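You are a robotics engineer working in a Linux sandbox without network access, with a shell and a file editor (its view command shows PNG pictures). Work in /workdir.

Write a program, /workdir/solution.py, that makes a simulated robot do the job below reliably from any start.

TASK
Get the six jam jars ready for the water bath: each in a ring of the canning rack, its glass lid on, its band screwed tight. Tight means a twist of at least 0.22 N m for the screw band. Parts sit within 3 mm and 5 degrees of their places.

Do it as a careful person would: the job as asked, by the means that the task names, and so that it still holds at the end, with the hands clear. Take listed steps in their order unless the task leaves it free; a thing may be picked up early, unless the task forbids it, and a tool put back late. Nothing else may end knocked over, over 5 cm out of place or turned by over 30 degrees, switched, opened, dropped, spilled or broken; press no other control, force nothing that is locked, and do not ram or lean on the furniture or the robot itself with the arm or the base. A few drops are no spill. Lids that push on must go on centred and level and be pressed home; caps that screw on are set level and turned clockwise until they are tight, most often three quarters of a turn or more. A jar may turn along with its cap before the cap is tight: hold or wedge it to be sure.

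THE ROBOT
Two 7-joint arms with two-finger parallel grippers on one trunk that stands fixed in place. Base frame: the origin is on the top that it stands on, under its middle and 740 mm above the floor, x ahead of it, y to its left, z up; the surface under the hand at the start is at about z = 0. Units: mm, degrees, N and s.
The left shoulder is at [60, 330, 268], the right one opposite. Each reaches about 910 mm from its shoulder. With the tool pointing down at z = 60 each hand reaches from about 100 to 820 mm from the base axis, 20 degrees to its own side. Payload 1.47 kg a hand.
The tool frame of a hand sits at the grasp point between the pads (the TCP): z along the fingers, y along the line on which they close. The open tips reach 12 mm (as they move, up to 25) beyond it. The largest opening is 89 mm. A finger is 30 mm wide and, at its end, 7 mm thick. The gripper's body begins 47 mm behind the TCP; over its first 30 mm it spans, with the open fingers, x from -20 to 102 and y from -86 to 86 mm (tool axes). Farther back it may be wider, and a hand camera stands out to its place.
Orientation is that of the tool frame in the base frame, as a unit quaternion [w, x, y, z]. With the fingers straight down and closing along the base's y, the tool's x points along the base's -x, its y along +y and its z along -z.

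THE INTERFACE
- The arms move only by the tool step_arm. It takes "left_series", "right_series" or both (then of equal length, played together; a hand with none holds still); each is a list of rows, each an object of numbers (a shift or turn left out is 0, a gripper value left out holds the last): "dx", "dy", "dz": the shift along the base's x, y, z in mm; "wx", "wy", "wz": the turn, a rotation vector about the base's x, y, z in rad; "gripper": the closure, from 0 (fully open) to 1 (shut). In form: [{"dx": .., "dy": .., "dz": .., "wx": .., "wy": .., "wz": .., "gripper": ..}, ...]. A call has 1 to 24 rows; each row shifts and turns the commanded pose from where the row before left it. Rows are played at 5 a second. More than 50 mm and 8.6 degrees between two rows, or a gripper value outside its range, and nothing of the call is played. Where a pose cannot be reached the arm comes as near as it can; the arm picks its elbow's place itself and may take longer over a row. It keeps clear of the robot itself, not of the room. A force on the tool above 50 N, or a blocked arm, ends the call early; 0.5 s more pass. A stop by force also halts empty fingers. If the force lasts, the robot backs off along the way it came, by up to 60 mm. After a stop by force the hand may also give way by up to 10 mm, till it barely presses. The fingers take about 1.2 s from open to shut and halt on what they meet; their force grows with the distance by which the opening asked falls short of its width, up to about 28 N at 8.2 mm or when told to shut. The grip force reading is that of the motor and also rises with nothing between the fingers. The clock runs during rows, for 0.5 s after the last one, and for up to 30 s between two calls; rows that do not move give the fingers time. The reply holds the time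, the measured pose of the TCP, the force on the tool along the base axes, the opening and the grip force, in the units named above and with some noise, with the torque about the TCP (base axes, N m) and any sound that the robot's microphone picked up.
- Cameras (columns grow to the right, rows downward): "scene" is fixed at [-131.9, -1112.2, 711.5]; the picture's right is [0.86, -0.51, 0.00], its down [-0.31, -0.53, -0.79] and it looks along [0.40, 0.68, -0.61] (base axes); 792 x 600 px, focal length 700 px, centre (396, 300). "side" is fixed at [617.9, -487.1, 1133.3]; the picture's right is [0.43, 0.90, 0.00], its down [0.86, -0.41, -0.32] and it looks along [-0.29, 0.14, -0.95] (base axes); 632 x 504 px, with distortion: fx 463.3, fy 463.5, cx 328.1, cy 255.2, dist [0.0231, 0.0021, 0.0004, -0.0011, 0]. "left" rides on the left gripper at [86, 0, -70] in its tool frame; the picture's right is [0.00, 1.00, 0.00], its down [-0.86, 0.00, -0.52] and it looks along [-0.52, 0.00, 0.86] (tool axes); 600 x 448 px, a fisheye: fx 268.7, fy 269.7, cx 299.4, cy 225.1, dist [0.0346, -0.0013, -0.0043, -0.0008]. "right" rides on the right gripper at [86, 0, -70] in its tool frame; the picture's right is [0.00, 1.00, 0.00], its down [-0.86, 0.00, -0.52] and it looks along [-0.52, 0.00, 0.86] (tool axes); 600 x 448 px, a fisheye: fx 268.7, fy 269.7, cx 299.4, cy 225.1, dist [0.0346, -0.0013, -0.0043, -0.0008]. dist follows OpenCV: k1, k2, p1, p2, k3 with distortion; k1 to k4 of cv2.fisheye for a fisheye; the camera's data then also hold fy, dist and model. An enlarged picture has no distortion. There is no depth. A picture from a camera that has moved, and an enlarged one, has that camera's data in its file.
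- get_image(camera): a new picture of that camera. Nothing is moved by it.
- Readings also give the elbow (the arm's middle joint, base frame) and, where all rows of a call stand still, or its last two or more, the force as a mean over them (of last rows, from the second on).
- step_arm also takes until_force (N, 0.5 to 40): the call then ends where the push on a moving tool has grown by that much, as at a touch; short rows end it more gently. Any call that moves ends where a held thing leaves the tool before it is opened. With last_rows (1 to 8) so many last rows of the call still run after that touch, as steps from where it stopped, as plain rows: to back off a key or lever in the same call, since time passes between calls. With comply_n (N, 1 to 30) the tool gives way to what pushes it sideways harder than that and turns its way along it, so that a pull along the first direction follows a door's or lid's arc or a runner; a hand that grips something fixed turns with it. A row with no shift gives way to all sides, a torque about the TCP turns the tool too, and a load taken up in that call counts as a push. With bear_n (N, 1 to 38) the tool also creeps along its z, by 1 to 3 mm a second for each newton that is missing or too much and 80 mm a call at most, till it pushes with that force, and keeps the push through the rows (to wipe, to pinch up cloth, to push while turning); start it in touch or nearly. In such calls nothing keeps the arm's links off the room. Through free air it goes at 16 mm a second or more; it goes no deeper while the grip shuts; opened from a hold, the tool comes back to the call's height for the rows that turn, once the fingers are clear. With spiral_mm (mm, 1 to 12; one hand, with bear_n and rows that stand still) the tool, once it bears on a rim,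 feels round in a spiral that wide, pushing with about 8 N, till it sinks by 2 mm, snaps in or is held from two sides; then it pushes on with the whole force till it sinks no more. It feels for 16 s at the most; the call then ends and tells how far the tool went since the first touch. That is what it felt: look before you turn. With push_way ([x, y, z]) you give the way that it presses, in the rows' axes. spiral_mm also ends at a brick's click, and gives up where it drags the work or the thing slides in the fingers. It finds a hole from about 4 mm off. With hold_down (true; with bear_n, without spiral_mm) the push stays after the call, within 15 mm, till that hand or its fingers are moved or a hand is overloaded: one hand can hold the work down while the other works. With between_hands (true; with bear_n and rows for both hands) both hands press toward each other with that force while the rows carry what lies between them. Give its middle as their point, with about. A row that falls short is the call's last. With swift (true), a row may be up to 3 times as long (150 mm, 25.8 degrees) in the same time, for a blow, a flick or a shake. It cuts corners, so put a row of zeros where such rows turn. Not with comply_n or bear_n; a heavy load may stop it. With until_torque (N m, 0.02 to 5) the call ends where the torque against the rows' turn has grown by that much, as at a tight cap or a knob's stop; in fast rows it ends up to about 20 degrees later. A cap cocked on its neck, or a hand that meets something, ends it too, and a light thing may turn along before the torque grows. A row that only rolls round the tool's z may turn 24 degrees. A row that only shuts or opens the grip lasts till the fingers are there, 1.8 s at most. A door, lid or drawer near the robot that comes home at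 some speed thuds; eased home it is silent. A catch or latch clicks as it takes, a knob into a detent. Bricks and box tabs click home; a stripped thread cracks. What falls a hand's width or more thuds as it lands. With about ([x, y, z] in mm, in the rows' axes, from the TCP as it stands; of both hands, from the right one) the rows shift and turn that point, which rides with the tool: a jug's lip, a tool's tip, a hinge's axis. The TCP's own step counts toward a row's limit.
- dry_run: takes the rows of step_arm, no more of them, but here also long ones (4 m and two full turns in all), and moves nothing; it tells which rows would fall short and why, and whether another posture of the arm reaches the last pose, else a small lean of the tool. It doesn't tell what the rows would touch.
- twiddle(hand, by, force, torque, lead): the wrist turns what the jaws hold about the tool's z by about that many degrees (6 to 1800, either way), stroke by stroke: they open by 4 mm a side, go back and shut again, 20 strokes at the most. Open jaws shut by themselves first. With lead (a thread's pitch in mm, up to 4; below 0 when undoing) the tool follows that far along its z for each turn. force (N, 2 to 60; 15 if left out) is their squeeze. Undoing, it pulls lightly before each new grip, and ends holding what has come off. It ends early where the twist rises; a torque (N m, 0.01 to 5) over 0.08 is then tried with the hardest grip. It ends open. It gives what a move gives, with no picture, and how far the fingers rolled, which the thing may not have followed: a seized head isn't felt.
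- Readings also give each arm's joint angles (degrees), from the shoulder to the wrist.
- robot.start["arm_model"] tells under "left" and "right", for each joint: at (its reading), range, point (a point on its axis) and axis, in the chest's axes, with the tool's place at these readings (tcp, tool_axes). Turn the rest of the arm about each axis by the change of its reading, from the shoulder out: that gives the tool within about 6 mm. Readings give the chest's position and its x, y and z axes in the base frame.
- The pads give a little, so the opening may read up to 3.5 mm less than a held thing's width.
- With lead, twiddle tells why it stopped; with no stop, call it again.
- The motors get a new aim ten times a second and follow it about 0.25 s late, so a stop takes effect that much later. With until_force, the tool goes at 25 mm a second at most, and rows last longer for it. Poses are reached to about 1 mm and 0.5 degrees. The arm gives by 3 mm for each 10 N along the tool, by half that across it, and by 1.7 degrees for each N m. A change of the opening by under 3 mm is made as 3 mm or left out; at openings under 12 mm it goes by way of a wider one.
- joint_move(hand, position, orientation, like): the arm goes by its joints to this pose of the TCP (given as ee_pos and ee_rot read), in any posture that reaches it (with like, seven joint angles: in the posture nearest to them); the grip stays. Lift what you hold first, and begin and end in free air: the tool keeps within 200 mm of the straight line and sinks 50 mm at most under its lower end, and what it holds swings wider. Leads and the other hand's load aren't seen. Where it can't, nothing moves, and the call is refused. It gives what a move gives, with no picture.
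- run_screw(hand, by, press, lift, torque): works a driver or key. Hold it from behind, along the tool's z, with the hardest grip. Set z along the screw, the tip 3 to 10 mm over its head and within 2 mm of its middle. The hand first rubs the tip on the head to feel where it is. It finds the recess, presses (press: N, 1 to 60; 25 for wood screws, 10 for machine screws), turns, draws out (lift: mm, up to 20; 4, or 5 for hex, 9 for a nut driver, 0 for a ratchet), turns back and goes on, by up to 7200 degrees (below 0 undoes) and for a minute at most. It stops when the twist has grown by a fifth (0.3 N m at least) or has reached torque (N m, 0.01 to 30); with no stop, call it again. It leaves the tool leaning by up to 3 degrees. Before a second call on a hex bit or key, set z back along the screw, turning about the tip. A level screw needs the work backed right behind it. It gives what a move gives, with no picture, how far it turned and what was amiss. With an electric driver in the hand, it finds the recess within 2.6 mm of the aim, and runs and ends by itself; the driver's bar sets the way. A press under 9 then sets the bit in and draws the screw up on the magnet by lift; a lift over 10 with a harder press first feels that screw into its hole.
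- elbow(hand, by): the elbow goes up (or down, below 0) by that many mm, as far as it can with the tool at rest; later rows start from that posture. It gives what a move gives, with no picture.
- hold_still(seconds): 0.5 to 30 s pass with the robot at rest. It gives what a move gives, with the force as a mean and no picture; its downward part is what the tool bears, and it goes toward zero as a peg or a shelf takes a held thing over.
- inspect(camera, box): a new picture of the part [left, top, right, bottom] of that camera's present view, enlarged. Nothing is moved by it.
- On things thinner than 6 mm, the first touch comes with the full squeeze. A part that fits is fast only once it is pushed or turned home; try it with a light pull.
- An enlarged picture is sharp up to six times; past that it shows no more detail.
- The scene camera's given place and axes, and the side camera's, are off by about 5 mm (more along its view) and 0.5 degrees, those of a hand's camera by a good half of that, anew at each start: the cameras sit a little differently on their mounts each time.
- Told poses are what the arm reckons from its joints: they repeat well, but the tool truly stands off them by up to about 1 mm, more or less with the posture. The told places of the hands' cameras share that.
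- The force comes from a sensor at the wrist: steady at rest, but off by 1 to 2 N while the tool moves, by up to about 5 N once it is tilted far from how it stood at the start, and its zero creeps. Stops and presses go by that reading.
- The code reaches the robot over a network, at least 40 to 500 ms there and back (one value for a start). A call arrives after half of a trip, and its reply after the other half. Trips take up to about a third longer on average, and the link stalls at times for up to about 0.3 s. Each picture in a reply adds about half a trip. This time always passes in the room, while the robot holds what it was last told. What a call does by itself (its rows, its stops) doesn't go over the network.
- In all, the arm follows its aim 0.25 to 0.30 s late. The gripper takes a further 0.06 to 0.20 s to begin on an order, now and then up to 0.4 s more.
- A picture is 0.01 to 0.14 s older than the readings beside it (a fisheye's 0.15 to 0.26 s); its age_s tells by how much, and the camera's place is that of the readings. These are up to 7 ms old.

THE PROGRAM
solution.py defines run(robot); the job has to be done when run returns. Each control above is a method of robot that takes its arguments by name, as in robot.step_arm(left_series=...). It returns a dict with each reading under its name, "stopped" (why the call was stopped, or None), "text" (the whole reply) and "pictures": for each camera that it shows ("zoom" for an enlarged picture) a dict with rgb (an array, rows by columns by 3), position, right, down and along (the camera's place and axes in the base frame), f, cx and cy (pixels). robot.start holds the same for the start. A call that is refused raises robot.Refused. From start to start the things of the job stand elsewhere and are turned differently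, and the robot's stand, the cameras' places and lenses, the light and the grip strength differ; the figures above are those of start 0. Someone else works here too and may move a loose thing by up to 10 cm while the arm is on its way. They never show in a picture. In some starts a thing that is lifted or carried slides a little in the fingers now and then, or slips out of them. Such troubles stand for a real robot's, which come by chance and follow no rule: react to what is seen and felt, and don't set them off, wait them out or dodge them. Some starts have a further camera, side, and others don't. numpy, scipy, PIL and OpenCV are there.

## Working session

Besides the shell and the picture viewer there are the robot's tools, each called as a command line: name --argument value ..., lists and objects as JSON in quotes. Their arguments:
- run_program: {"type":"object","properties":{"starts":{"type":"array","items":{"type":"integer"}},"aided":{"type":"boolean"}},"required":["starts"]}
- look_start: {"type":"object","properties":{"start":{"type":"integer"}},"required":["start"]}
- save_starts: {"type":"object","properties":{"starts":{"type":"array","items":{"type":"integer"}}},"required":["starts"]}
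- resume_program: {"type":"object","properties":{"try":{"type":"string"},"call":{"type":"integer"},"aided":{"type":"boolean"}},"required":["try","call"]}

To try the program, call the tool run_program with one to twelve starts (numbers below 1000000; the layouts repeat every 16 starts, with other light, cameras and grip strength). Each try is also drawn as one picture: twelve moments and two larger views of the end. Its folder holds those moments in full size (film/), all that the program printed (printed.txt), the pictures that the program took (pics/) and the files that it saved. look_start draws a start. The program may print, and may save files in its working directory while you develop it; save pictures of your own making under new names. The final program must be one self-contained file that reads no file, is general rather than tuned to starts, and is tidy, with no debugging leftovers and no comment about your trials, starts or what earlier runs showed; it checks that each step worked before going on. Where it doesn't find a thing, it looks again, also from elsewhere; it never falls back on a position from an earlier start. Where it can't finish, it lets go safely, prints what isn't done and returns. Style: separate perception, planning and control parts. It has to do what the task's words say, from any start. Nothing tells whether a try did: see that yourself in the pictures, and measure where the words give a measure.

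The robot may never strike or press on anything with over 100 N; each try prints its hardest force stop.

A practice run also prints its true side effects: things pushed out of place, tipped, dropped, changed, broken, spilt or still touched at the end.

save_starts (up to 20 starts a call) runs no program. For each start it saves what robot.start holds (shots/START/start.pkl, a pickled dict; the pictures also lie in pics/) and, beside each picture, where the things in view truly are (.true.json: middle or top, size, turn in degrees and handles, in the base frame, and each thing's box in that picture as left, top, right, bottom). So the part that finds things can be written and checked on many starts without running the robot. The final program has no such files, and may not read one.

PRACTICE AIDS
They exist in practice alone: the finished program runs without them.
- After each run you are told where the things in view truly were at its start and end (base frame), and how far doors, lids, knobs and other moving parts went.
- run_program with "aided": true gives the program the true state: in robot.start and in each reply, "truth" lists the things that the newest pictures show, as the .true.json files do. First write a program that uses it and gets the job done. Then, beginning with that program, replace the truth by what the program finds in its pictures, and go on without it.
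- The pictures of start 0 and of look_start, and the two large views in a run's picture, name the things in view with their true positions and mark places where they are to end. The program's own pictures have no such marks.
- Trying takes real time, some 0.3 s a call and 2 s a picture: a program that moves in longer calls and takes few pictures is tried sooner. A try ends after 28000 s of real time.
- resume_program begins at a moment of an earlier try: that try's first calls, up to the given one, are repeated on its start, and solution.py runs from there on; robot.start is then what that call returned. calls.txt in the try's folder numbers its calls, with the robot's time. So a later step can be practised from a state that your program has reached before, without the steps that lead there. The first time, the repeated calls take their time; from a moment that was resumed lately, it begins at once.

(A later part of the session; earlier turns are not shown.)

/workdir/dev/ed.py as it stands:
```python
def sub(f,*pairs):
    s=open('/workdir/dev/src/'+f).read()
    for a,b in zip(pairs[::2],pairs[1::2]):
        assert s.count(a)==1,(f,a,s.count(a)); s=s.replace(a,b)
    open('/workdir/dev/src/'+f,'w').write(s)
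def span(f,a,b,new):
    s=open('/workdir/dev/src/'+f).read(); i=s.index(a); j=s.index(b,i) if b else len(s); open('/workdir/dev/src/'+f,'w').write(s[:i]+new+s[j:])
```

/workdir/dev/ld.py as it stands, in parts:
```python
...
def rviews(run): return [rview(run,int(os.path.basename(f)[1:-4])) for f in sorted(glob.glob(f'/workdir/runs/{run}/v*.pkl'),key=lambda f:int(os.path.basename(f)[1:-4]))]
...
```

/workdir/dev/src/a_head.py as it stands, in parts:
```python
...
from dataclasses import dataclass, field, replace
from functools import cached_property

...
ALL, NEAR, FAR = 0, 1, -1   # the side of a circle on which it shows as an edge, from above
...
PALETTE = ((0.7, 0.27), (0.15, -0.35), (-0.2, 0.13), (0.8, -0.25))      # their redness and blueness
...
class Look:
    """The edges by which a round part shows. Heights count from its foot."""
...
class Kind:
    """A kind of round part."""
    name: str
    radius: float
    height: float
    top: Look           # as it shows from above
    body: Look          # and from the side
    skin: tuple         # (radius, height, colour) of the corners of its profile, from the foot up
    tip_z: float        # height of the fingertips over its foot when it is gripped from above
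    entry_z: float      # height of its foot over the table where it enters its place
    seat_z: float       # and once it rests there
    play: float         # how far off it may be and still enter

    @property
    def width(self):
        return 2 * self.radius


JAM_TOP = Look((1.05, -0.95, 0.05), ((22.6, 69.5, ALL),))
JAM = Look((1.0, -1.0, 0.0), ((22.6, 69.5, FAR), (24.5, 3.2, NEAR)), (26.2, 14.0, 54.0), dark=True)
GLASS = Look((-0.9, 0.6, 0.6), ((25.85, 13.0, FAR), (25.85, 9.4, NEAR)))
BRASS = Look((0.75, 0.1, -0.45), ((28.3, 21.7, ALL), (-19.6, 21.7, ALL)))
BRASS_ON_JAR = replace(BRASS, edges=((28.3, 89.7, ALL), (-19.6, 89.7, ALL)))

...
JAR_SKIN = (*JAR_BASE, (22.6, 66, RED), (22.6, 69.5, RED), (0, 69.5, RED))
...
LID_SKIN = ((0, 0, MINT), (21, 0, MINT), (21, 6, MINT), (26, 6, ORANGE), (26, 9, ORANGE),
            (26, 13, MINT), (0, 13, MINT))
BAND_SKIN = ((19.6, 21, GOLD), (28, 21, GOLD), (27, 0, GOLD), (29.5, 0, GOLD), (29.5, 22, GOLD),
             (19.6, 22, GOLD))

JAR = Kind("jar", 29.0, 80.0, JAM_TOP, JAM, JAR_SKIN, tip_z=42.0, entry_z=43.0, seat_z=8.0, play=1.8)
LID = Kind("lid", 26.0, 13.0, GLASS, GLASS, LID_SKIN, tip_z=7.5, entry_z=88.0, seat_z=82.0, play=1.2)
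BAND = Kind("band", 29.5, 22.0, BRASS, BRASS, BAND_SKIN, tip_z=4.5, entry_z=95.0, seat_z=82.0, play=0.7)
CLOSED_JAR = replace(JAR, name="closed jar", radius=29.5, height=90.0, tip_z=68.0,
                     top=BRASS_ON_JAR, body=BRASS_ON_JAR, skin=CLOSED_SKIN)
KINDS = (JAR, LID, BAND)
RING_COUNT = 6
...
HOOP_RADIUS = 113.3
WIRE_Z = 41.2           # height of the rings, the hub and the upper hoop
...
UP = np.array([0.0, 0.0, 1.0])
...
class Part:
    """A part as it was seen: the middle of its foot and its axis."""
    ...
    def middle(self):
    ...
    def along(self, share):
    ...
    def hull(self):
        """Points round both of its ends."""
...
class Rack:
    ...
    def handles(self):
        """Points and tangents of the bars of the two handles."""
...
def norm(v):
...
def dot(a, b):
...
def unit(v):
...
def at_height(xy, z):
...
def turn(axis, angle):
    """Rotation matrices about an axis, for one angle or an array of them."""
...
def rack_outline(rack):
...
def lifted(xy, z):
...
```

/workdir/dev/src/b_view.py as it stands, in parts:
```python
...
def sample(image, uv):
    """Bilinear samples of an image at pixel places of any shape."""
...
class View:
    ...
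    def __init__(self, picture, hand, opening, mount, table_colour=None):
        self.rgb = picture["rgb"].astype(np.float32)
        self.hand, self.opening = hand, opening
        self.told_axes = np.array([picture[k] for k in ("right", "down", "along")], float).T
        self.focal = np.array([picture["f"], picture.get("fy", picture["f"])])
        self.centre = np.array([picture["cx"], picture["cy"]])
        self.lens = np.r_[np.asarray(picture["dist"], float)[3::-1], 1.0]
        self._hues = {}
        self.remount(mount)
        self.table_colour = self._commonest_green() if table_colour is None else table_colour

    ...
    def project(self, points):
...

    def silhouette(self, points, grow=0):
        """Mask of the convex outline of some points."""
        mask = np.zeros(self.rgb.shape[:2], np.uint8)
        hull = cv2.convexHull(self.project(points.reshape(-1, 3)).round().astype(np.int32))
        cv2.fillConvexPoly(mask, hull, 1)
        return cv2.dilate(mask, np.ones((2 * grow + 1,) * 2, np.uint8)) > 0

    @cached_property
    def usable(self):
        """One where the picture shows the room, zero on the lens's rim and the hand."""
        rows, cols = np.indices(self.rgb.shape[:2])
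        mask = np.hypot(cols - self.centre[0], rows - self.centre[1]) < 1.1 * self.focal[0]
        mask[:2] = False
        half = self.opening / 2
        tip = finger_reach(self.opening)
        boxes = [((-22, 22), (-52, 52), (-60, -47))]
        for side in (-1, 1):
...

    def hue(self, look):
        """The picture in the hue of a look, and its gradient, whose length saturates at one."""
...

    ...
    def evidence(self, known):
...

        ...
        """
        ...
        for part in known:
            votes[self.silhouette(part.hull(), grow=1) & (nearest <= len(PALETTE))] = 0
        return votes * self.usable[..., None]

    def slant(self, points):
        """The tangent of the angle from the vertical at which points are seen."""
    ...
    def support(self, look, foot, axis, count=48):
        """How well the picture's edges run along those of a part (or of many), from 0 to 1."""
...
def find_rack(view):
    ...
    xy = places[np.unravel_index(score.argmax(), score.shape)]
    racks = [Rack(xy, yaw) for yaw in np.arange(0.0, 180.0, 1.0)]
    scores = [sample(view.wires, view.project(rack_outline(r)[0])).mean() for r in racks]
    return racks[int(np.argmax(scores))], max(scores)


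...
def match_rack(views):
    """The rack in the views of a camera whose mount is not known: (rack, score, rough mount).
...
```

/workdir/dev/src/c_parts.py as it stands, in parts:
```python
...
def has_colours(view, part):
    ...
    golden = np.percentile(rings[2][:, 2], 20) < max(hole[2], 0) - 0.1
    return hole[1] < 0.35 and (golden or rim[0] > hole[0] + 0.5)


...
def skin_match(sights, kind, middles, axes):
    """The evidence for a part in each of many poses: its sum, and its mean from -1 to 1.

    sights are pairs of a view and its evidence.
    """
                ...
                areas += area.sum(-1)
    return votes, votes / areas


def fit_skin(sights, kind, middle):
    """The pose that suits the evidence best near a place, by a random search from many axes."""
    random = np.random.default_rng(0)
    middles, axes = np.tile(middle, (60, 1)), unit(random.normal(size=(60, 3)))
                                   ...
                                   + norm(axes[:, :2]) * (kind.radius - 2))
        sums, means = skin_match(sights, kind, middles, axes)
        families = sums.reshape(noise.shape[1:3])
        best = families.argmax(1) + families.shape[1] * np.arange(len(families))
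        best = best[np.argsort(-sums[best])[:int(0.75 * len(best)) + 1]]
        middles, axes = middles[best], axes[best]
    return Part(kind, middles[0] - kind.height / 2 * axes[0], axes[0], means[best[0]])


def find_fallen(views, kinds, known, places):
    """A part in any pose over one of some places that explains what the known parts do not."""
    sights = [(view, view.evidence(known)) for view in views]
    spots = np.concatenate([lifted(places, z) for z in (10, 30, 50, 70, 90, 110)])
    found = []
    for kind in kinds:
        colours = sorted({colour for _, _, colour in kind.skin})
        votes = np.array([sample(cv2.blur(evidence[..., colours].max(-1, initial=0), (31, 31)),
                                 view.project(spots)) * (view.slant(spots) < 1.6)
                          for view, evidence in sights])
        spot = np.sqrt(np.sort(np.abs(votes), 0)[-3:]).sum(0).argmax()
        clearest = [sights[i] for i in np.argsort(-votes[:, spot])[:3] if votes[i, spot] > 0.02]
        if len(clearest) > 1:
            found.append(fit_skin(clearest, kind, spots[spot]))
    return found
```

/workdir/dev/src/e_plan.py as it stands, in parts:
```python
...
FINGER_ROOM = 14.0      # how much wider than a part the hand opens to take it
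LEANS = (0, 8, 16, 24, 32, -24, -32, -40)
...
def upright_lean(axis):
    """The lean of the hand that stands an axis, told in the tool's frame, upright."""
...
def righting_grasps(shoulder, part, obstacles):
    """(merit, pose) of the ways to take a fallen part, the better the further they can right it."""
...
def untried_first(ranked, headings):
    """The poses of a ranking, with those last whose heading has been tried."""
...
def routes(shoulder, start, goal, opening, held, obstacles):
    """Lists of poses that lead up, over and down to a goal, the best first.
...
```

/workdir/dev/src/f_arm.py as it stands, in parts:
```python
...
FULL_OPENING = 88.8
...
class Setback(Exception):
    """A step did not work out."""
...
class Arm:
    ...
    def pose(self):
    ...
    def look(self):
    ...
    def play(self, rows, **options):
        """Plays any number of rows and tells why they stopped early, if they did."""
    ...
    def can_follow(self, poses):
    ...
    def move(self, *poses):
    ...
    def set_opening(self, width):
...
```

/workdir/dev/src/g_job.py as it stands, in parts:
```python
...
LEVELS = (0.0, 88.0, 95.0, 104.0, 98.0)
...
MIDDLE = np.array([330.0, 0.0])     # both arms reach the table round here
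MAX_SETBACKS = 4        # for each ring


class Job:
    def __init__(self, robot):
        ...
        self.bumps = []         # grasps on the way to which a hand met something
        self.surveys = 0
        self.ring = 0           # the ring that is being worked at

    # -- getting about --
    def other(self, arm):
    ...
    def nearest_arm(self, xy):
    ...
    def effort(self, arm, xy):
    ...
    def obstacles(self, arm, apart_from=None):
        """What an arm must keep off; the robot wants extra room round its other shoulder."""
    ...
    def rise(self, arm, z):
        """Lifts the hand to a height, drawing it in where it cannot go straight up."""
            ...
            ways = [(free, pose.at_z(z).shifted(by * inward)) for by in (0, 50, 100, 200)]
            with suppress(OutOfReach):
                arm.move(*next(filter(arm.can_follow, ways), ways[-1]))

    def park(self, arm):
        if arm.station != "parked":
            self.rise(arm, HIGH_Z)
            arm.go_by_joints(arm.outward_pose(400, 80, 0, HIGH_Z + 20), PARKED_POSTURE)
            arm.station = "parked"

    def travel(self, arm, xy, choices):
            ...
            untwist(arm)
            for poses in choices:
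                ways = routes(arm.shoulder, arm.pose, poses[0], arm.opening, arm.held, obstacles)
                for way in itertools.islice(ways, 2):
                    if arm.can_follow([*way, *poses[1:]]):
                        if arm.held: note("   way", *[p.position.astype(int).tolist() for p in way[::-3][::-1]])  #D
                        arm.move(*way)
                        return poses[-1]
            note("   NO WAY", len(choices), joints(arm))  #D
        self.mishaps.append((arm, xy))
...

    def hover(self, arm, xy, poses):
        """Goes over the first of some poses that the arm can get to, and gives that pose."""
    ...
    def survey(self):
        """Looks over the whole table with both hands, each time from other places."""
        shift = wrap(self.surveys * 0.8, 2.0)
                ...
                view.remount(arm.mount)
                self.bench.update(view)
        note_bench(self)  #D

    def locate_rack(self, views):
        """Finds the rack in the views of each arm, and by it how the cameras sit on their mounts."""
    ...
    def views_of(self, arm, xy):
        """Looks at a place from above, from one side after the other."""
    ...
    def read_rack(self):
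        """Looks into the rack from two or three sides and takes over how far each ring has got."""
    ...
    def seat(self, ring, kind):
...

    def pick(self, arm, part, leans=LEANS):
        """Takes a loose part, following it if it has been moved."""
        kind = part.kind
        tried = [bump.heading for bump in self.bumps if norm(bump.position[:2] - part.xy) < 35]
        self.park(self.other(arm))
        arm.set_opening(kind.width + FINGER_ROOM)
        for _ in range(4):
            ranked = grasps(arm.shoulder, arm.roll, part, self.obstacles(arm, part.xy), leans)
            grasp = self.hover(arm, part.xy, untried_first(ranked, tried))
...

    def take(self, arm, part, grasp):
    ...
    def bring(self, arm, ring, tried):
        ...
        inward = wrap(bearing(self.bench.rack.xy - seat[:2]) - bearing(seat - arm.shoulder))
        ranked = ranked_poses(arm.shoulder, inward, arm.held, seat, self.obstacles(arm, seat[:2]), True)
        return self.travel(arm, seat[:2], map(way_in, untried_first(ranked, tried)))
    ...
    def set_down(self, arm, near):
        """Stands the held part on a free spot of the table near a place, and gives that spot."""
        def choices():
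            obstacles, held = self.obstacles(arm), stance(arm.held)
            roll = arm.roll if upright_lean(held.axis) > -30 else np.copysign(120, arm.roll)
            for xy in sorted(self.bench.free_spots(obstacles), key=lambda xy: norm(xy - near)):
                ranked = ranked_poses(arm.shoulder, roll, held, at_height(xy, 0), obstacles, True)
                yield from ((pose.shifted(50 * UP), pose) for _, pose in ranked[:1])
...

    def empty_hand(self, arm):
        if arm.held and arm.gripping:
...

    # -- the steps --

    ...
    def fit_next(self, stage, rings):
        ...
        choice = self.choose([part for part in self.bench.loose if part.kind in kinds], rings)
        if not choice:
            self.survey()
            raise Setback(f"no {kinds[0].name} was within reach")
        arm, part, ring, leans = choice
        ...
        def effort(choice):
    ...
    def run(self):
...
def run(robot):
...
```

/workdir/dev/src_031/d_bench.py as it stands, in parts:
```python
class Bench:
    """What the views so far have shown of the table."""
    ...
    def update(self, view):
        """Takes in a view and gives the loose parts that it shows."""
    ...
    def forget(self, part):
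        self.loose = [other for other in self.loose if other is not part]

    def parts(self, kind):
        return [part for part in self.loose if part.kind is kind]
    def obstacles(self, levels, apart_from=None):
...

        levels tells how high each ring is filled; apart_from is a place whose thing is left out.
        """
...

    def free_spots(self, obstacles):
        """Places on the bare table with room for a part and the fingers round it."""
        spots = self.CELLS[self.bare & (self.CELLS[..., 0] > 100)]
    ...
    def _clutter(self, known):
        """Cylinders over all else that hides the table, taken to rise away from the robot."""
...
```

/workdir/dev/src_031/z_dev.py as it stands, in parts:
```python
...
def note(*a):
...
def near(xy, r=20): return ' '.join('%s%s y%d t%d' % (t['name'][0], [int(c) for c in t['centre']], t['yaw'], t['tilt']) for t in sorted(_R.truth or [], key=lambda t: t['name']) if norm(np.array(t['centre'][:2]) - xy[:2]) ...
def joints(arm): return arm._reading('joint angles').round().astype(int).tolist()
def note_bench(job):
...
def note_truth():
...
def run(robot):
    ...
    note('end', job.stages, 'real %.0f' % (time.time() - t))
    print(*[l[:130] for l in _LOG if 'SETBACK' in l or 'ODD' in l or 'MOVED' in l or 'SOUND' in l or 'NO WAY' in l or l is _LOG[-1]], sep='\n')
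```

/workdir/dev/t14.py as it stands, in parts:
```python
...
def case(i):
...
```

View /workdir/dev/m.png

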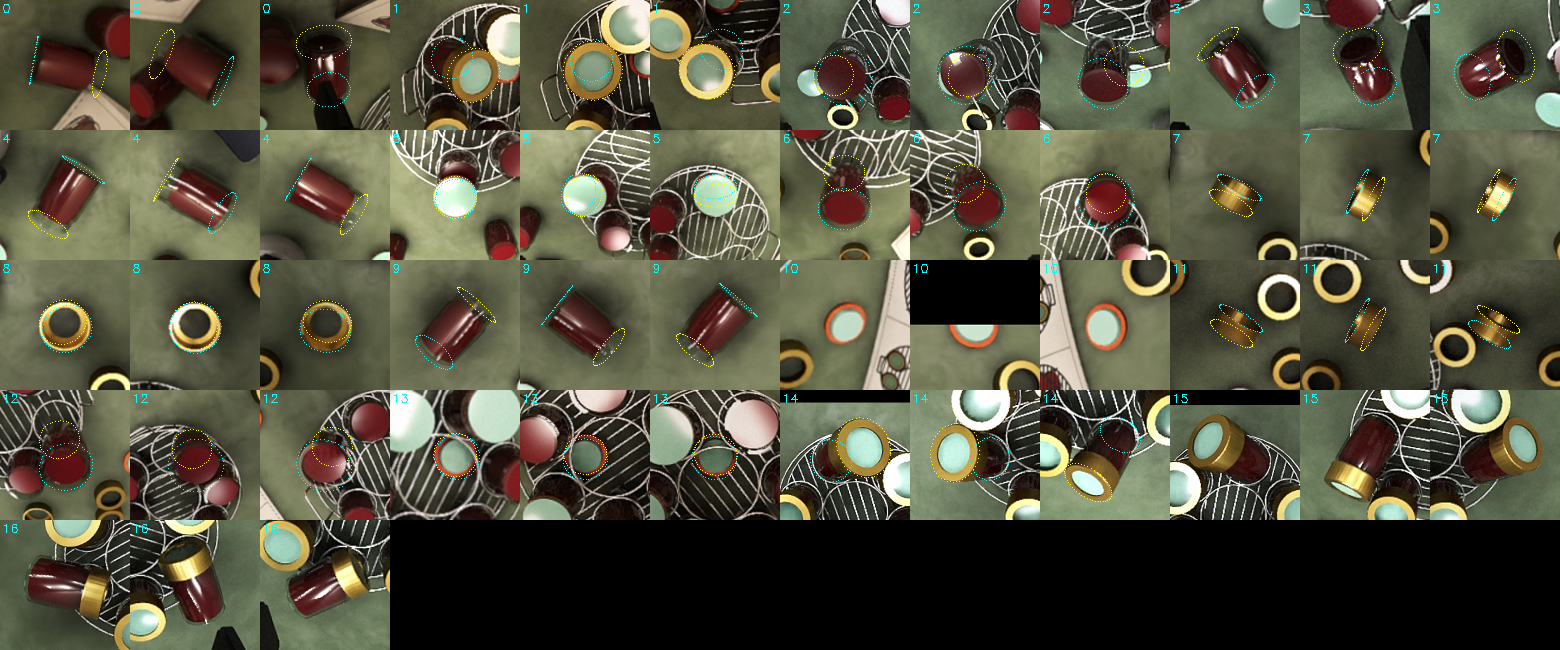

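```bash
cd /workdir; cat > /tmp/e4.py <<'EOF'
import sys; sys.path.insert(0,'/workdir/dev')
from ed import *
sub('a_head.py',
'''    body: Look          # and from the side
''','''    body: Look          # from the side
    base: Look          # and from below
''',
'''    top: Look           # as it shows from above
''','''    top: Look           # as it shows from above,
''',
'''GLASS = Look(''','''JAM_BASE = replace(JAM_TOP, edges=((25.0, 3.2, ALL),))
RUBBER = Look((1.0, -0.9, -0.1), ((25.5, 6.0, ALL), (-21.0, 5.0, ALL)))
GLASS = Look(''',
'''BRASS_ON_JAR = replace(''','''BRASS_BASE = replace(BRASS, edges=((29.5, 0.0, ALL), (-19.6, 21.0, FAR)))
BRASS_ON_JAR = replace(''',
'''JAM, JAR_SKIN, tip_z''','''JAM, JAM_BASE, JAR_SKIN,
           tip_z''',
'''GLASS, LID_SKIN, tip_z''','''GLASS, RUBBER, LID_SKIN,
           tip_z''',
'''BRASS, BAND_SKIN, tip_z''','''BRASS, BRASS_BASE, BAND_SKIN,
            tip_z''',
'''        return 2 * self.radius
''','''        return 2 * self.radius

    @property
    def colours(self):
        return sorted({colour for _, _, colour in self.skin})
''')
sub('b_view.py','''& (nearest <= len(PALETTE))] = 0''','''& np.isin(nearest, part.kind.colours)] = 0''')
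sub('c_parts.py',
'''    """The evidence for a part in each of many poses: its sum, and its mean from -1 to 1.
''','''    """How well colours and edges bear out a part in each of many poses; 1 is a good match.
''',
'''    return votes, votes / areas
''','''    edges = 0.0
    for view, _ in sights:
        facing = dot(axes, unit(view.origin - middles))
        edges += view.support(kind.top, feet, axes, 24) * (facing > 0.3)
        edges += view.support(kind.base, feet, axes, 24) * (facing < -0.3)
    return votes / np.sqrt(areas * np.median(areas)) + 0.5 * edges / len(sights)
''',
'''        sums, means = skin_match(sights, kind, middles, axes)
        families = sums.reshape(noise.shape[1:3])
''','''        scores = skin_match(sights, kind, middles, axes)
        families = scores.reshape(noise.shape[1:3])
''','np.argsort(-sums[best])','np.argsort(-scores[best])','means[best[0]]','scores.max()',
'''        colours = sorted({colour for _, _, colour in kind.skin})
''','','evidence[..., colours]','evidence[..., kind.colours]')
EOF
python3 /tmp/e4.py; cd dev; python3 t14.py; python3 - <<'EOF'
from t14 import *
vs,k,known,places,me=case(10); print(np.sort(norm(places-me['centre'][:2]))[:3],[(p.kind.name,p.foot) for p in known if norm(p.xy-me['centre'][:2])<50])
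EOF
```

```text
0 jar True err [-4.  1. 17.] tilt 12/90 score 0.52 [] 2.6s
1 closed jar True err [-1.  0.  2.] tilt 25/25 score 1.21 ['0.36', '0.57', '0.36'] 8.2s
2 jar True err [-14.  -6.  -2.] tilt 157/180 score 1.05 [] 2.6s
3 jar True err [-13.   6.   0.] tilt 93/90 score 0.80 [] 2.4s
4 jar True err [ 1. -3.  4.] tilt 97/90 score 0.77 [] 2.5s
5 lid True err [-0.  1.  1.] tilt 4/0 score 1.20 [] 2.2s
6 jar True err [-2. -0.  1.] tilt 6/0 score 1.23 [] 2.4s
7 band True err [ 0.  0. -2.] tilt 92/90 score 0.84 [] 2.1s
8 band True err [-1.  0.  3.] tilt 174/180 score 1.00 [] 2.0s
9 jar True err [-2. -3.  3.] tilt 96/90 score 0.84 [] 2.3s
10 lid True err [-0.  2.  2.] tilt 176/180 score 0.82 [] 2.3s
11 band True err [-1.  2.  0.] tilt 88/90 score 0.97 [] 2.0s
12 jar True err [-2.  3.  2.] tilt 7/0 score 1.07 [] 2.4s
13 lid True err [-0. -0.  3.] tilt 174/180 score 0.85 [] 2.2s
14 closed jar True err [-1.  0. -1.] tilt 28/29 score 1.25 ['0.09', '0.46', '1.23'] 8.5s
15 closed jar True err [ -9. 172.  -1.] tilt 23/42 score 1.19 ['0.63', '0.32', '1.06'] 8.6s
16 closed jar True err [ 38. 178.  -4.] tilt 23/93 score 1.32 ['0.99', '0.46', '1.28'] 8.2s
[ 7.62 13.34 18.38] [('band', array([ 510.55, -641.96,    0.  ]))]
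```

```bash
cd /workdir; cat > /tmp/e5.py <<'EOF'
import sys; sys.path.insert(0,'/workdir/dev')
from ed import *
span('c_parts.py','def fit_skin','def find_fallen','''def fit_skin(sights, kind, middle, axes, spread):
    """The pose that suits some sights best, by a random search from a place and several axes."""
    random, middles = np.random.default_rng(SEED), np.tile(middle, (len(axes), 1))
    for spread in np.geomspace(spread, spread / 5, 12):
        noise = random.normal(0, spread, (2, len(axes), 360 // len(axes), 3))
        noise[:, :, 0] = 0
        middles = (middles[:, None] + noise[0]).reshape(-1, 3)
        axes = unit(axes[:, None] + noise[1] / 25).reshape(-1, 3)
        middles[:, 2] = np.maximum(middles[:, 2], np.abs(axes[:, 2]) * kind.height / 2
                                   + norm(axes[:, :2]) * (kind.radius - 2))
        scores = skin_match(sights, kind, middles, axes)
        families = scores.reshape(noise.shape[1:3])
        best = families.argmax(1) + families.shape[1] * np.arange(len(families))
        best = best[np.argsort(-scores[best])[:int(0.8 * len(best)) + 1]]
        middles, axes = middles[best], axes[best]
    return Part(kind, middles[0] - kind.height / 2 * axes[0], axes[0], scores.max())
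SEED=0

''')
sub('c_parts.py','''            found.append(fit_skin(clearest, kind, spots[spot]))
''','''            axes = unit(np.array([a for a in itertools.product((-1, 0, 1), repeat=3) if any(a)]))
            rough = fit_skin(clearest, kind, spots[spot], axes, 9.0)
            found.append(fit_skin(clearest, kind, rough.middle, np.outer([1, 1, -1, -1], rough.axis), 3.0))
''')
EOF
python3 /tmp/e5.py; cd dev; python3 t14.py 0 1 2 3 4 5 6 7 8 9 10 11 12 13 14 > /tmp/a.txt & sleep 3; sed -i 's/^SEED=0/SEED=1/' /workdir/dev/src/c_parts.py; python3 t14.py 0 2 3 4 6 7 9 11 12 > /tmp/b.txt; wait; cat /tmp/a.txt /tmp/b.txt
```

```text
0 jar True err [1. 0. 6.] tilt 80/90 score 0.52 [] 3.4s
1 closed jar True err [-0. -0.  1.] tilt 24/25 score 1.24 ['0.42', '0.56', '1.24'] 12.2s
2 jar True err [-10.  -5.  -1.] tilt 163/180 score 1.06 [] 3.7s
3 jar True err [-3.  2.  1.] tilt 86/90 score 0.82 [] 3.7s
4 jar True err [ 1. -2.  4.] tilt 98/90 score 0.77 [] 4.0s
5 lid True err [-0.  1.  1.] tilt 7/0 score 1.22 [] 3.2s
6 jar True err [-2. -0.  1.] tilt 5/0 score 1.23 [] 3.7s
7 band True err [ 1. -0. -2.] tilt 93/90 score 0.83 [] 2.9s
8 band True err [ 1. -0.  2.] tilt 176/180 score 1.04 [] 2.8s
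9 jar True err [-2. -2.  3.] tilt 96/90 score 0.79 [] 3.7s
10 lid True err [0. 2. 2.] tilt 175/180 score 0.82 [] 3.3s
11 band True err [-1.  2.  0.] tilt 88/90 score 0.98 [] 2.8s
12 jar True err [-1.  4.  1.] tilt 7/0 score 1.07 [] 3.5s
13 lid True err [-0. -1.  4.] tilt 174/180 score 0.85 [] 3.1s
14 closed jar True err [-2.  1. -0.] tilt 29/29 score 1.27 ['0.09', '0.46', '1.24'] 11.3s
0 jar True err [-4.  3. 17.] tilt 14/90 score 0.51 [] 3.6s
2 jar True err [-12.  -5.  -3.] tilt 162/180 score 1.06 [] 3.7s
3 jar True err [-3.  2.  1.] tilt 86/90 score 0.82 [] 3.4s
4 jar True err [ 1. -3.  4.] tilt 98/90 score 0.76 [] 3.2s
6 jar True err [-2.  0.  1.] tilt 6/0 score 1.22 [] 3.6s
7 band True err [ 1. -0. -2.] tilt 93/90 score 0.83 [] 3.1s
9 jar True err [-2. -2.  4.] tilt 96/90 score 0.79 [] 3.8s
11 band True err [-1.  2.  3.] tilt 89/90 score 0.97 [] 3.0s
12 jar True err [-2.  4.  1.] tilt 7/0 score 1.07 [] 3.6s
```

```bash
cd /workdir; cat > /tmp/e6.py <<'EOF'
import sys; sys.path.insert(0,'/workdir/dev')
from ed import *
sub('c_parts.py','default_rng(SEED)','default_rng(0)','SEED=1\n','\n',
'''    return hole[1] < 0.35 and (golden''','''    return hole[1] < 0.35 and rim[1] < 0.55 and (golden''')
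span('c_parts.py','def find_fallen',None,'''def find_fallen(views, kinds, known, places):
    """A part in any pose, over one of some places, that explains what the known parts do not."""
    sights = [(view, view.evidence(known)) for view in views]
    spots = np.concatenate([lifted(places, z) for z in (10, 30, 50, 70, 90, 110)])
    axes = unit(np.array([axis for axis in itertools.product((-1, 0, 1), repeat=3) if any(axis)]))
    for kind in kinds:
        votes = np.array([sample(cv2.blur(evidence[..., kind.colours].max(-1, initial=0), (31, 31)),
                                 view.project(spots)) * (view.slant(spots) < 1.6)
                          for view, evidence in sights])
        promise = np.sqrt(np.sort(np.abs(votes), 0)[-3:]).sum(0)
        for _ in range(3):
            spot = promise.argmax()
            promise[norm(spots - spots[spot]) < 70] = 0
            clearest = [sights[i] for i in np.argsort(-votes[:, spot])[:3] if votes[i, spot] > 0.1]
            if len(clearest) > 1 and (rough := fit_skin(clearest, kind, spots[spot], axes, 9)).score > 0.55:
                return fit_skin(clearest, kind, rough.middle, np.outer([1, 1, -1, -1], rough.axis), 3)
    return None
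''')
sub('b_view.py','''    racks = [Rack(xy, yaw) for yaw in np.arange(0.0, 180.0, 1.0)]
    scores = [sample(view.wires, view.project(rack_outline(r)[0])).mean() for r in racks]
    return racks[int(np.argmax(scores))], max(scores)
''','''    outlines = rack_outline(Rack(np.zeros(2), 0.0))[0] @ turn(UP, -np.arange(180.0))
    scores = sample(view.wires, view.project(at_height(xy, 0) + outlines)).mean(-1)
    return Rack(xy.copy(), float(scores.argmax())), scores.max()
''')
sub('d_bench.py','''        self.loose = [other for other in self.loose if other is not part]
''','''        self.loose = [other for other in self.loose if other is not part]
        self.fallen = [other for other in self.fallen if other is not part]
''',
'''    def free_spots(self, obstacles):
''','''    def open_places(self):
        """Places where a part can have come to lie."""
        return self.CELLS[ndimage.binary_dilation(self.bare) | (norm(self.CELLS - self.rack.xy) < 170)]

    def free_spots(self, obstacles):
''')
sub('g_job.py',
'''MAX_SETBACKS = 4        # for each ring
''','''MAX_SETBACKS = 6        # for each ring
MAX_RIGHTINGS = 12
''',
'''        self.surveys = 0
''','''        self.surveys = 0
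        self.rightings = 0
''',
'''            for poses in choices:
                ways = routes(arm.shoulder, arm.pose, poses[0], arm.opening, arm.held, obstacles)
                for way in itertools.islice(ways, 2):
                    if arm.can_follow([*way, *poses[1:]]):
                        if arm.held: note("   way", *[p.position.astype(int).tolist() for p in way[::-3][::-1]])  #D
                        arm.move(*way)
                        return poses[-1]
''','''            with suppress(OutOfReach):
                for poses in choices:
                    ways = routes(arm.shoulder, arm.pose, poses[0], arm.opening, arm.held, obstacles)
                    for way in itertools.islice(ways, 2):
                        if arm.can_follow([*way, *poses[1:]]):
                            if arm.held: note("   way", *[p.position.astype(int).tolist() for p in way[::-3][::-1]])  #D
                            arm.move(*way)
                            return poses[-1]
''',
'''        """Looks over the whole table with both hands, each time from other places."""''',
'''        """Looks over the whole table with both hands, each time from other places; gives the views."""''',
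'''                self.bench.update(view)
        note_bench(self)  #D
''','''                self.bench.update(view)
        note_bench(self)  #D
        return [view for arm in self.arms for view in views[arm]]
''',
'''            roll = arm.roll if upright_lean(held.axis) > -30 else np.copysign(120, arm.roll)
            for xy in sorted(self.bench.free_spots(obstacles), key=lambda xy: norm(xy - near)):
''','''            steep = upright_lean(held.axis) < -30
            roll = np.copysign(120, arm.roll) if steep else arm.roll
            spots = self.bench.free_spots(obstacles)
            costs = norm(spots - near) + 3 * steep * np.abs(norm(spots - arm.shoulder[:2]) - 450)
            for xy in spots[np.argsort(costs)]:
''',
'''        if not choice:
            self.survey()
''','''        if not choice:
''')
span('g_job.py','    def empty_hand(self, arm):','    # -- the steps --','''    # -- putting things right --

    def empty_hand(self, arm):
        if arm.held and arm.gripping:
            self.park(self.other(arm))
            self.set_down(arm, arm.pose.position[:2])
        arm.held = None

    def recover(self):
        """Empties and lifts both hands, looks at how things stand and picks up what has fallen."""
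        xy = self.bench.rack.xy
        for arm in self.arms:
            self.empty_hand(arm)
        for arm in self.arms:
            if not arm.station:
                xy = arm.pose.position[:2]
                self.rise(arm, 230.0)
                arm.set_opening(FULL_OPENING)
                self.bench.update(arm.look())
                note_truth()  #D
        self.read_rack()
        note_bench(self)  #D
        while self.missing_kinds() and (part := self.search(xy)) and self.rightings < MAX_RIGHTINGS:
            if (xy := self.right(part)) is None:
                break

    def known_parts(self):
        return self.bench.loose + [
            Part(kind, at_height(self.bench.rack.ring(ring), min(kind.seat_z, LEVELS[stage] - kind.height)))
            for ring, stage in enumerate(self.stages) for kind in KINDS[:stage]]

    def missing_kinds(self):
        """The kinds of which not all parts are accounted for."""
        kinds = [kind for kind in KINDS
                 if sum(part.kind in (kind, CLOSED_JAR) for part in self.known_parts()) < RING_COUNT]
        return [CLOSED_JAR, *kinds] if len(kinds) == len(KINDS) else kinds

    def search(self, xy):
        """Looks for missing parts round a place and then all over; gives one that has fallen, or None."""
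        def fallen_in(views):
            part = find_fallen(views, self.missing_kinds(), self.known_parts(), self.bench.open_places())
            note("FALLEN", [k.name for k in self.missing_kinds()], part and (part.kind.name, part.middle.round().tolist(), round(part.tilt), "%.2f" % part.score, near(part.middle, 30)))  #D
            self.bench.fallen = [part] if part else []
            return part

        def fallen_near(place):
            arm = self.nearest_arm(place)
            self.park(self.other(arm))
            views = list(self.views_of(arm, place))
            for view in views:
                self.bench.update(view)
            return fallen_in(views)

        part = fallen_near(xy)
        if not part and self.missing_kinds():
            part = fallen_in(self.survey())
        return fallen_near(part.middle[:2]) if part and norm(part.middle[:2] - xy) > 80 else part

    def right(self, part):
        """Takes a fallen part and sets it down as upright as it can; gives where, or None."""
        xy = part.middle[:2]
        ranked = {arm: righting_grasps(arm.shoulder, part, self.obstacles(arm, part)) for arm in self.arms}
        note("   righting", [r[0][0].round(1) for r in ranked.values() if r])  #D
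        arms = [arm for arm in self.arms if ranked[arm]]
        if not arms:
            return None
        arm = min(arms, key=lambda arm: self.effort(arm, xy) - ranked[arm][0][0])
        self.rightings += 1
        self.park(self.other(arm))
        arm.set_opening(part.kind.width + FINGER_ROOM)
        self.take(arm, part, self.hover(arm, xy, untried_first(ranked[arm], self.bumped_headings(xy))))
        note("   took", arm.hand, arm.opening, "lean %.0f" % upright_lean(arm.pose.axes[2]), joints(arm))  #D
        xy = self.set_down(arm, xy)
        note_truth()  #D
        self.park(arm)
        return xy

''')
sub('g_job.py','''        tried = [bump.heading for bump in self.bumps if norm(bump.position[:2] - part.xy) < 35]
''','''        tried = self.bumped_headings(part.xy)
''',
'''    def pick(self, arm, part, leans=LEANS):
''','''    def bumped_headings(self, xy):
        return [bump.heading for bump in self.bumps if norm(bump.position[:2] - xy) < 35]

    def pick(self, arm, part, leans=LEANS):
''')
s=open('/workdir/dev/src/g_job.py').read()
s=s.replace('self.obstacles(arm, part.xy)','self.obstacles(arm, part)').replace('self.obstacles(arm, seat[:2])','self.obstacles(arm, ring)')
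open('/workdir/dev/src/g_job.py','w').write(s)
span('d_bench.py','        levels tells how high','    def open_places','''        levels tells how high each ring is filled; apart_from is a part or a ring to leave out.
        """
        things = [(part, [*part.xy, part.kind.radius, part.kind.height]) for part in self.loose]
        things += [(part, [*part.along(share)[:2], part.kind.radius + 8, part.hull()[:, 2].max()])
                   for part in self.fallen for share in (0.25, 0.75)]
        things += [(ring, [*self.rack.ring(ring), 30.0, top]) for ring, top in enumerate(levels)]
        fixed = [*self.ROBOT, [*self.rack.xy, HOOP_RADIUS + 2, WIRE_Z + 2]]
        fixed += [[x, y, 5.0, z + 2] for x, y, z in self.rack.handles()[0]]
        clutter = self._clutter(np.array(fixed + [shape for _, shape in things]))
        return np.array([*fixed, *clutter] + [shape for thing, shape in things if thing != apart_from])

''')
EOF
python3 /tmp/e6.py && cat > dev/x5.py <<'EOF'
def experiment(job):
    rng = np.random.default_rng(int(abs(job.arms[0].pose.position[0]) * 10) + _R.n)
    P = {'jar': 0.4, 'lid': 0.25, 'band': 0.25, 'closed jar': 0.3}; play = Arm.play; state = dict(held=None, count=0)
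    def dropping(arm, rows, **o):
        if arm.held and not o and len(rows) > 4 and 'dx' in rows[0] and state['count'] < 9 and rng.random() < P[arm.held.kind.name] and state['held'] != job.rightings:
            k = int(rng.integers(len(rows) // 3 + 1, len(rows))) if rng.random() < 0.5 else max(2, len(rows) - int(rng.integers(2, 6))); state['count'] += 1
            rows = [dict(r) for r in rows[:k + 3]]; rows[k]['gripper'] = 1 - (arm.held.kind.width + 4) / FULL_OPENING
            play(arm, rows); note('DROP', arm.held.kind.name, arm.pose.position, 'from rack %.0f' % norm(arm.pose.position[:2] - job.bench.rack.xy))
            raise Setback('dropped')
        return play(arm, rows, **o)
    Arm.play = dropping
    right = Job.right
    def careful(self, part):
        state['held'] = job.rightings + 1
        try: return right(self, part)
        finally: state['held'] = None
    Job.right = careful
    Job.run(job)
EOF
sed -i "s/if 'SETBACK' in l or 'ODD' in l or 'MOVED' in l or 'SOUND' in l or 'NO WAY' in l or l is _LOG\[-1\]\], sep/if ('SETBACK' in l or 'MOVED' in l) and 'dropped' not in l][:4], _LOG[-1], sep/" dev/src/z_dev.py; tail -1 dev/src/z_dev.py; python3 dev/build.py final; python3 dev/build.py dev/x5.py; cat > /tmp/t.py <<'EOF'
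import sys; sys.path.insert(0,'/workdir/dev')
from ld import *
import resource
m=lambda: resource.getrusage(resource.RUSAGE_SELF).ru_maxrss//1024
print(m()); vs=rviews('032_start55'); t=time.time(); print(m())
for a in (vs[:5],vs[5:]):
    r=match_rack(a); print(r,time.time()-t, m())
b=Bench(); b.rack=r[0]
for v in vs: b.update(v)
print(time.time()-t,m(),len(b.loose))
print(find_fallen(vs,[CLOSED_JAR,*KINDS],b.loose,b.open_places()),time.time()-t,m())
EOF
python3 /tmp/t.py; cd dev; python3 t14.py 3 10 13 15
```

```text
    print(*[l[:130] for l in _LOG if ('SETBACK' in l or 'MOVED' in l) and 'dropped' not in l][:4], _LOG[-1], sep='\n')
unused ['HAS_LID', 'run'] []
1825 lines
1929 lines
93
157
(Rack(xy=array([ 362.01, -296.04]), yaw=88.0), np.float32(0.46500373), array([-0.,  0.,  0.,  0.,  0.,  0.])) 4.593766212463379 230
(Rack(xy=array([ 368.48, -301.25]), yaw=88.0), np.float32(0.67511004), array([ 5.2, -0. , -8.6,  0. ,  0. ,  0. ])) 9.271019220352173 251
22.304965496063232 322 16
Part(kind=Kind(name='lid', radius=26.0, height=13.0, top=Look(hue=(-0.9, 0.6, 0.6), edges=((25.85, 13.0, -1), (25.85, 9.4, 1)), flank=(), dark=False), body=Look(hue=(-0.9, 0.6, 0.6), edges=((25.85, 13.0, -1), (25.85, 9.4, 1)), flank=(), dark=False), base=Look(hue=(1.0, -0.9, -0.1), edges=((25.5, 6.0, 0), (-21.0, 5.0, 0)), flank=(), dark=False), skin=((0, 0, 2), (21, 0, 2), (21, 6, 2), (26, 6, 3), (26, 9, 3), (26, 13, 2), (0, 13, 2)), tip_z=7.5, entry_z=88.0, seat_z=82.0, play=1.2), foot=array([ 400.14, -726.58,    2.53]), axis=array([ 0.1 , -0.04,  0.99]), score=np.float64(0.8523322597056953)) 39.9377658367157 332
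3 jar True err [-3.  2.  1.] tilt 86/90 score 0.82 [] 4.6s
10 lid True err [0. 2. 2.] tilt 175/180 score 0.82 [] 3.4s
13 lid True err [-0. -1.  4.] tilt 174/180 score 0.85 [] 3.4s
15 closed jar True err [ -9. 173.  -1.] tilt 23/42 score 1.20 [] 4.5s
```

```bash
cd /workdir; python3 - <<'EOF'
import sys; sys.path.insert(0,'/workdir/dev')
from ed import *
sub('a_head.py','from functools import cached_property','from functools import cached_property, lru_cache')
sub('b_view.py','''        self._hues = {}
''','','''    @cached_property
    def tone(self):''','''    @property
    def tone(self):''')
span('b_view.py','    def hue(self, look):','    @cached_property\n    def wires','''    @lru_cache(maxsize=6)
    def hue(self, look):
        """The picture in the hue of a look, and its gradient, whose length saturates at one."""
        image = (60 * np.log(self.rgb + 8) if look.dark else self.rgb) @ np.float32(look.hue)
        slope = np.dstack(np.gradient(cv2.GaussianBlur(image, (0, 0), 1.0))[::-1])
        return image, slope / np.hypot(norm(slope), 2.0)[..., None]

''')
EOF
sed -i 's/^print(find_fallen(vs,\(.*\)),time/print(find_fallen(vs,\1).foot,time/' /tmp/t.py; python3 /tmp/t.py | cut -c1-200; python3 dev/build.py dev/x5.py
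```

```text
93
157
(Rack(xy=array([ 362.01, -296.04]), yaw=88.0), np.float32(0.46500373), array([-0.,  0.,  0.,  0.,  0.,  0.])) 4.635842561721802 215
(Rack(xy=array([ 368.48, -301.25]), yaw=88.0), np.float32(0.67511004), array([ 5.2, -0. , -8.6,  0. ,  0. ,  0. ])) 9.108507633209229 220
21.218756198883057 242 16
[ 400.14 -726.58    2.53] 37.08451533317566 246
1927 lines
```

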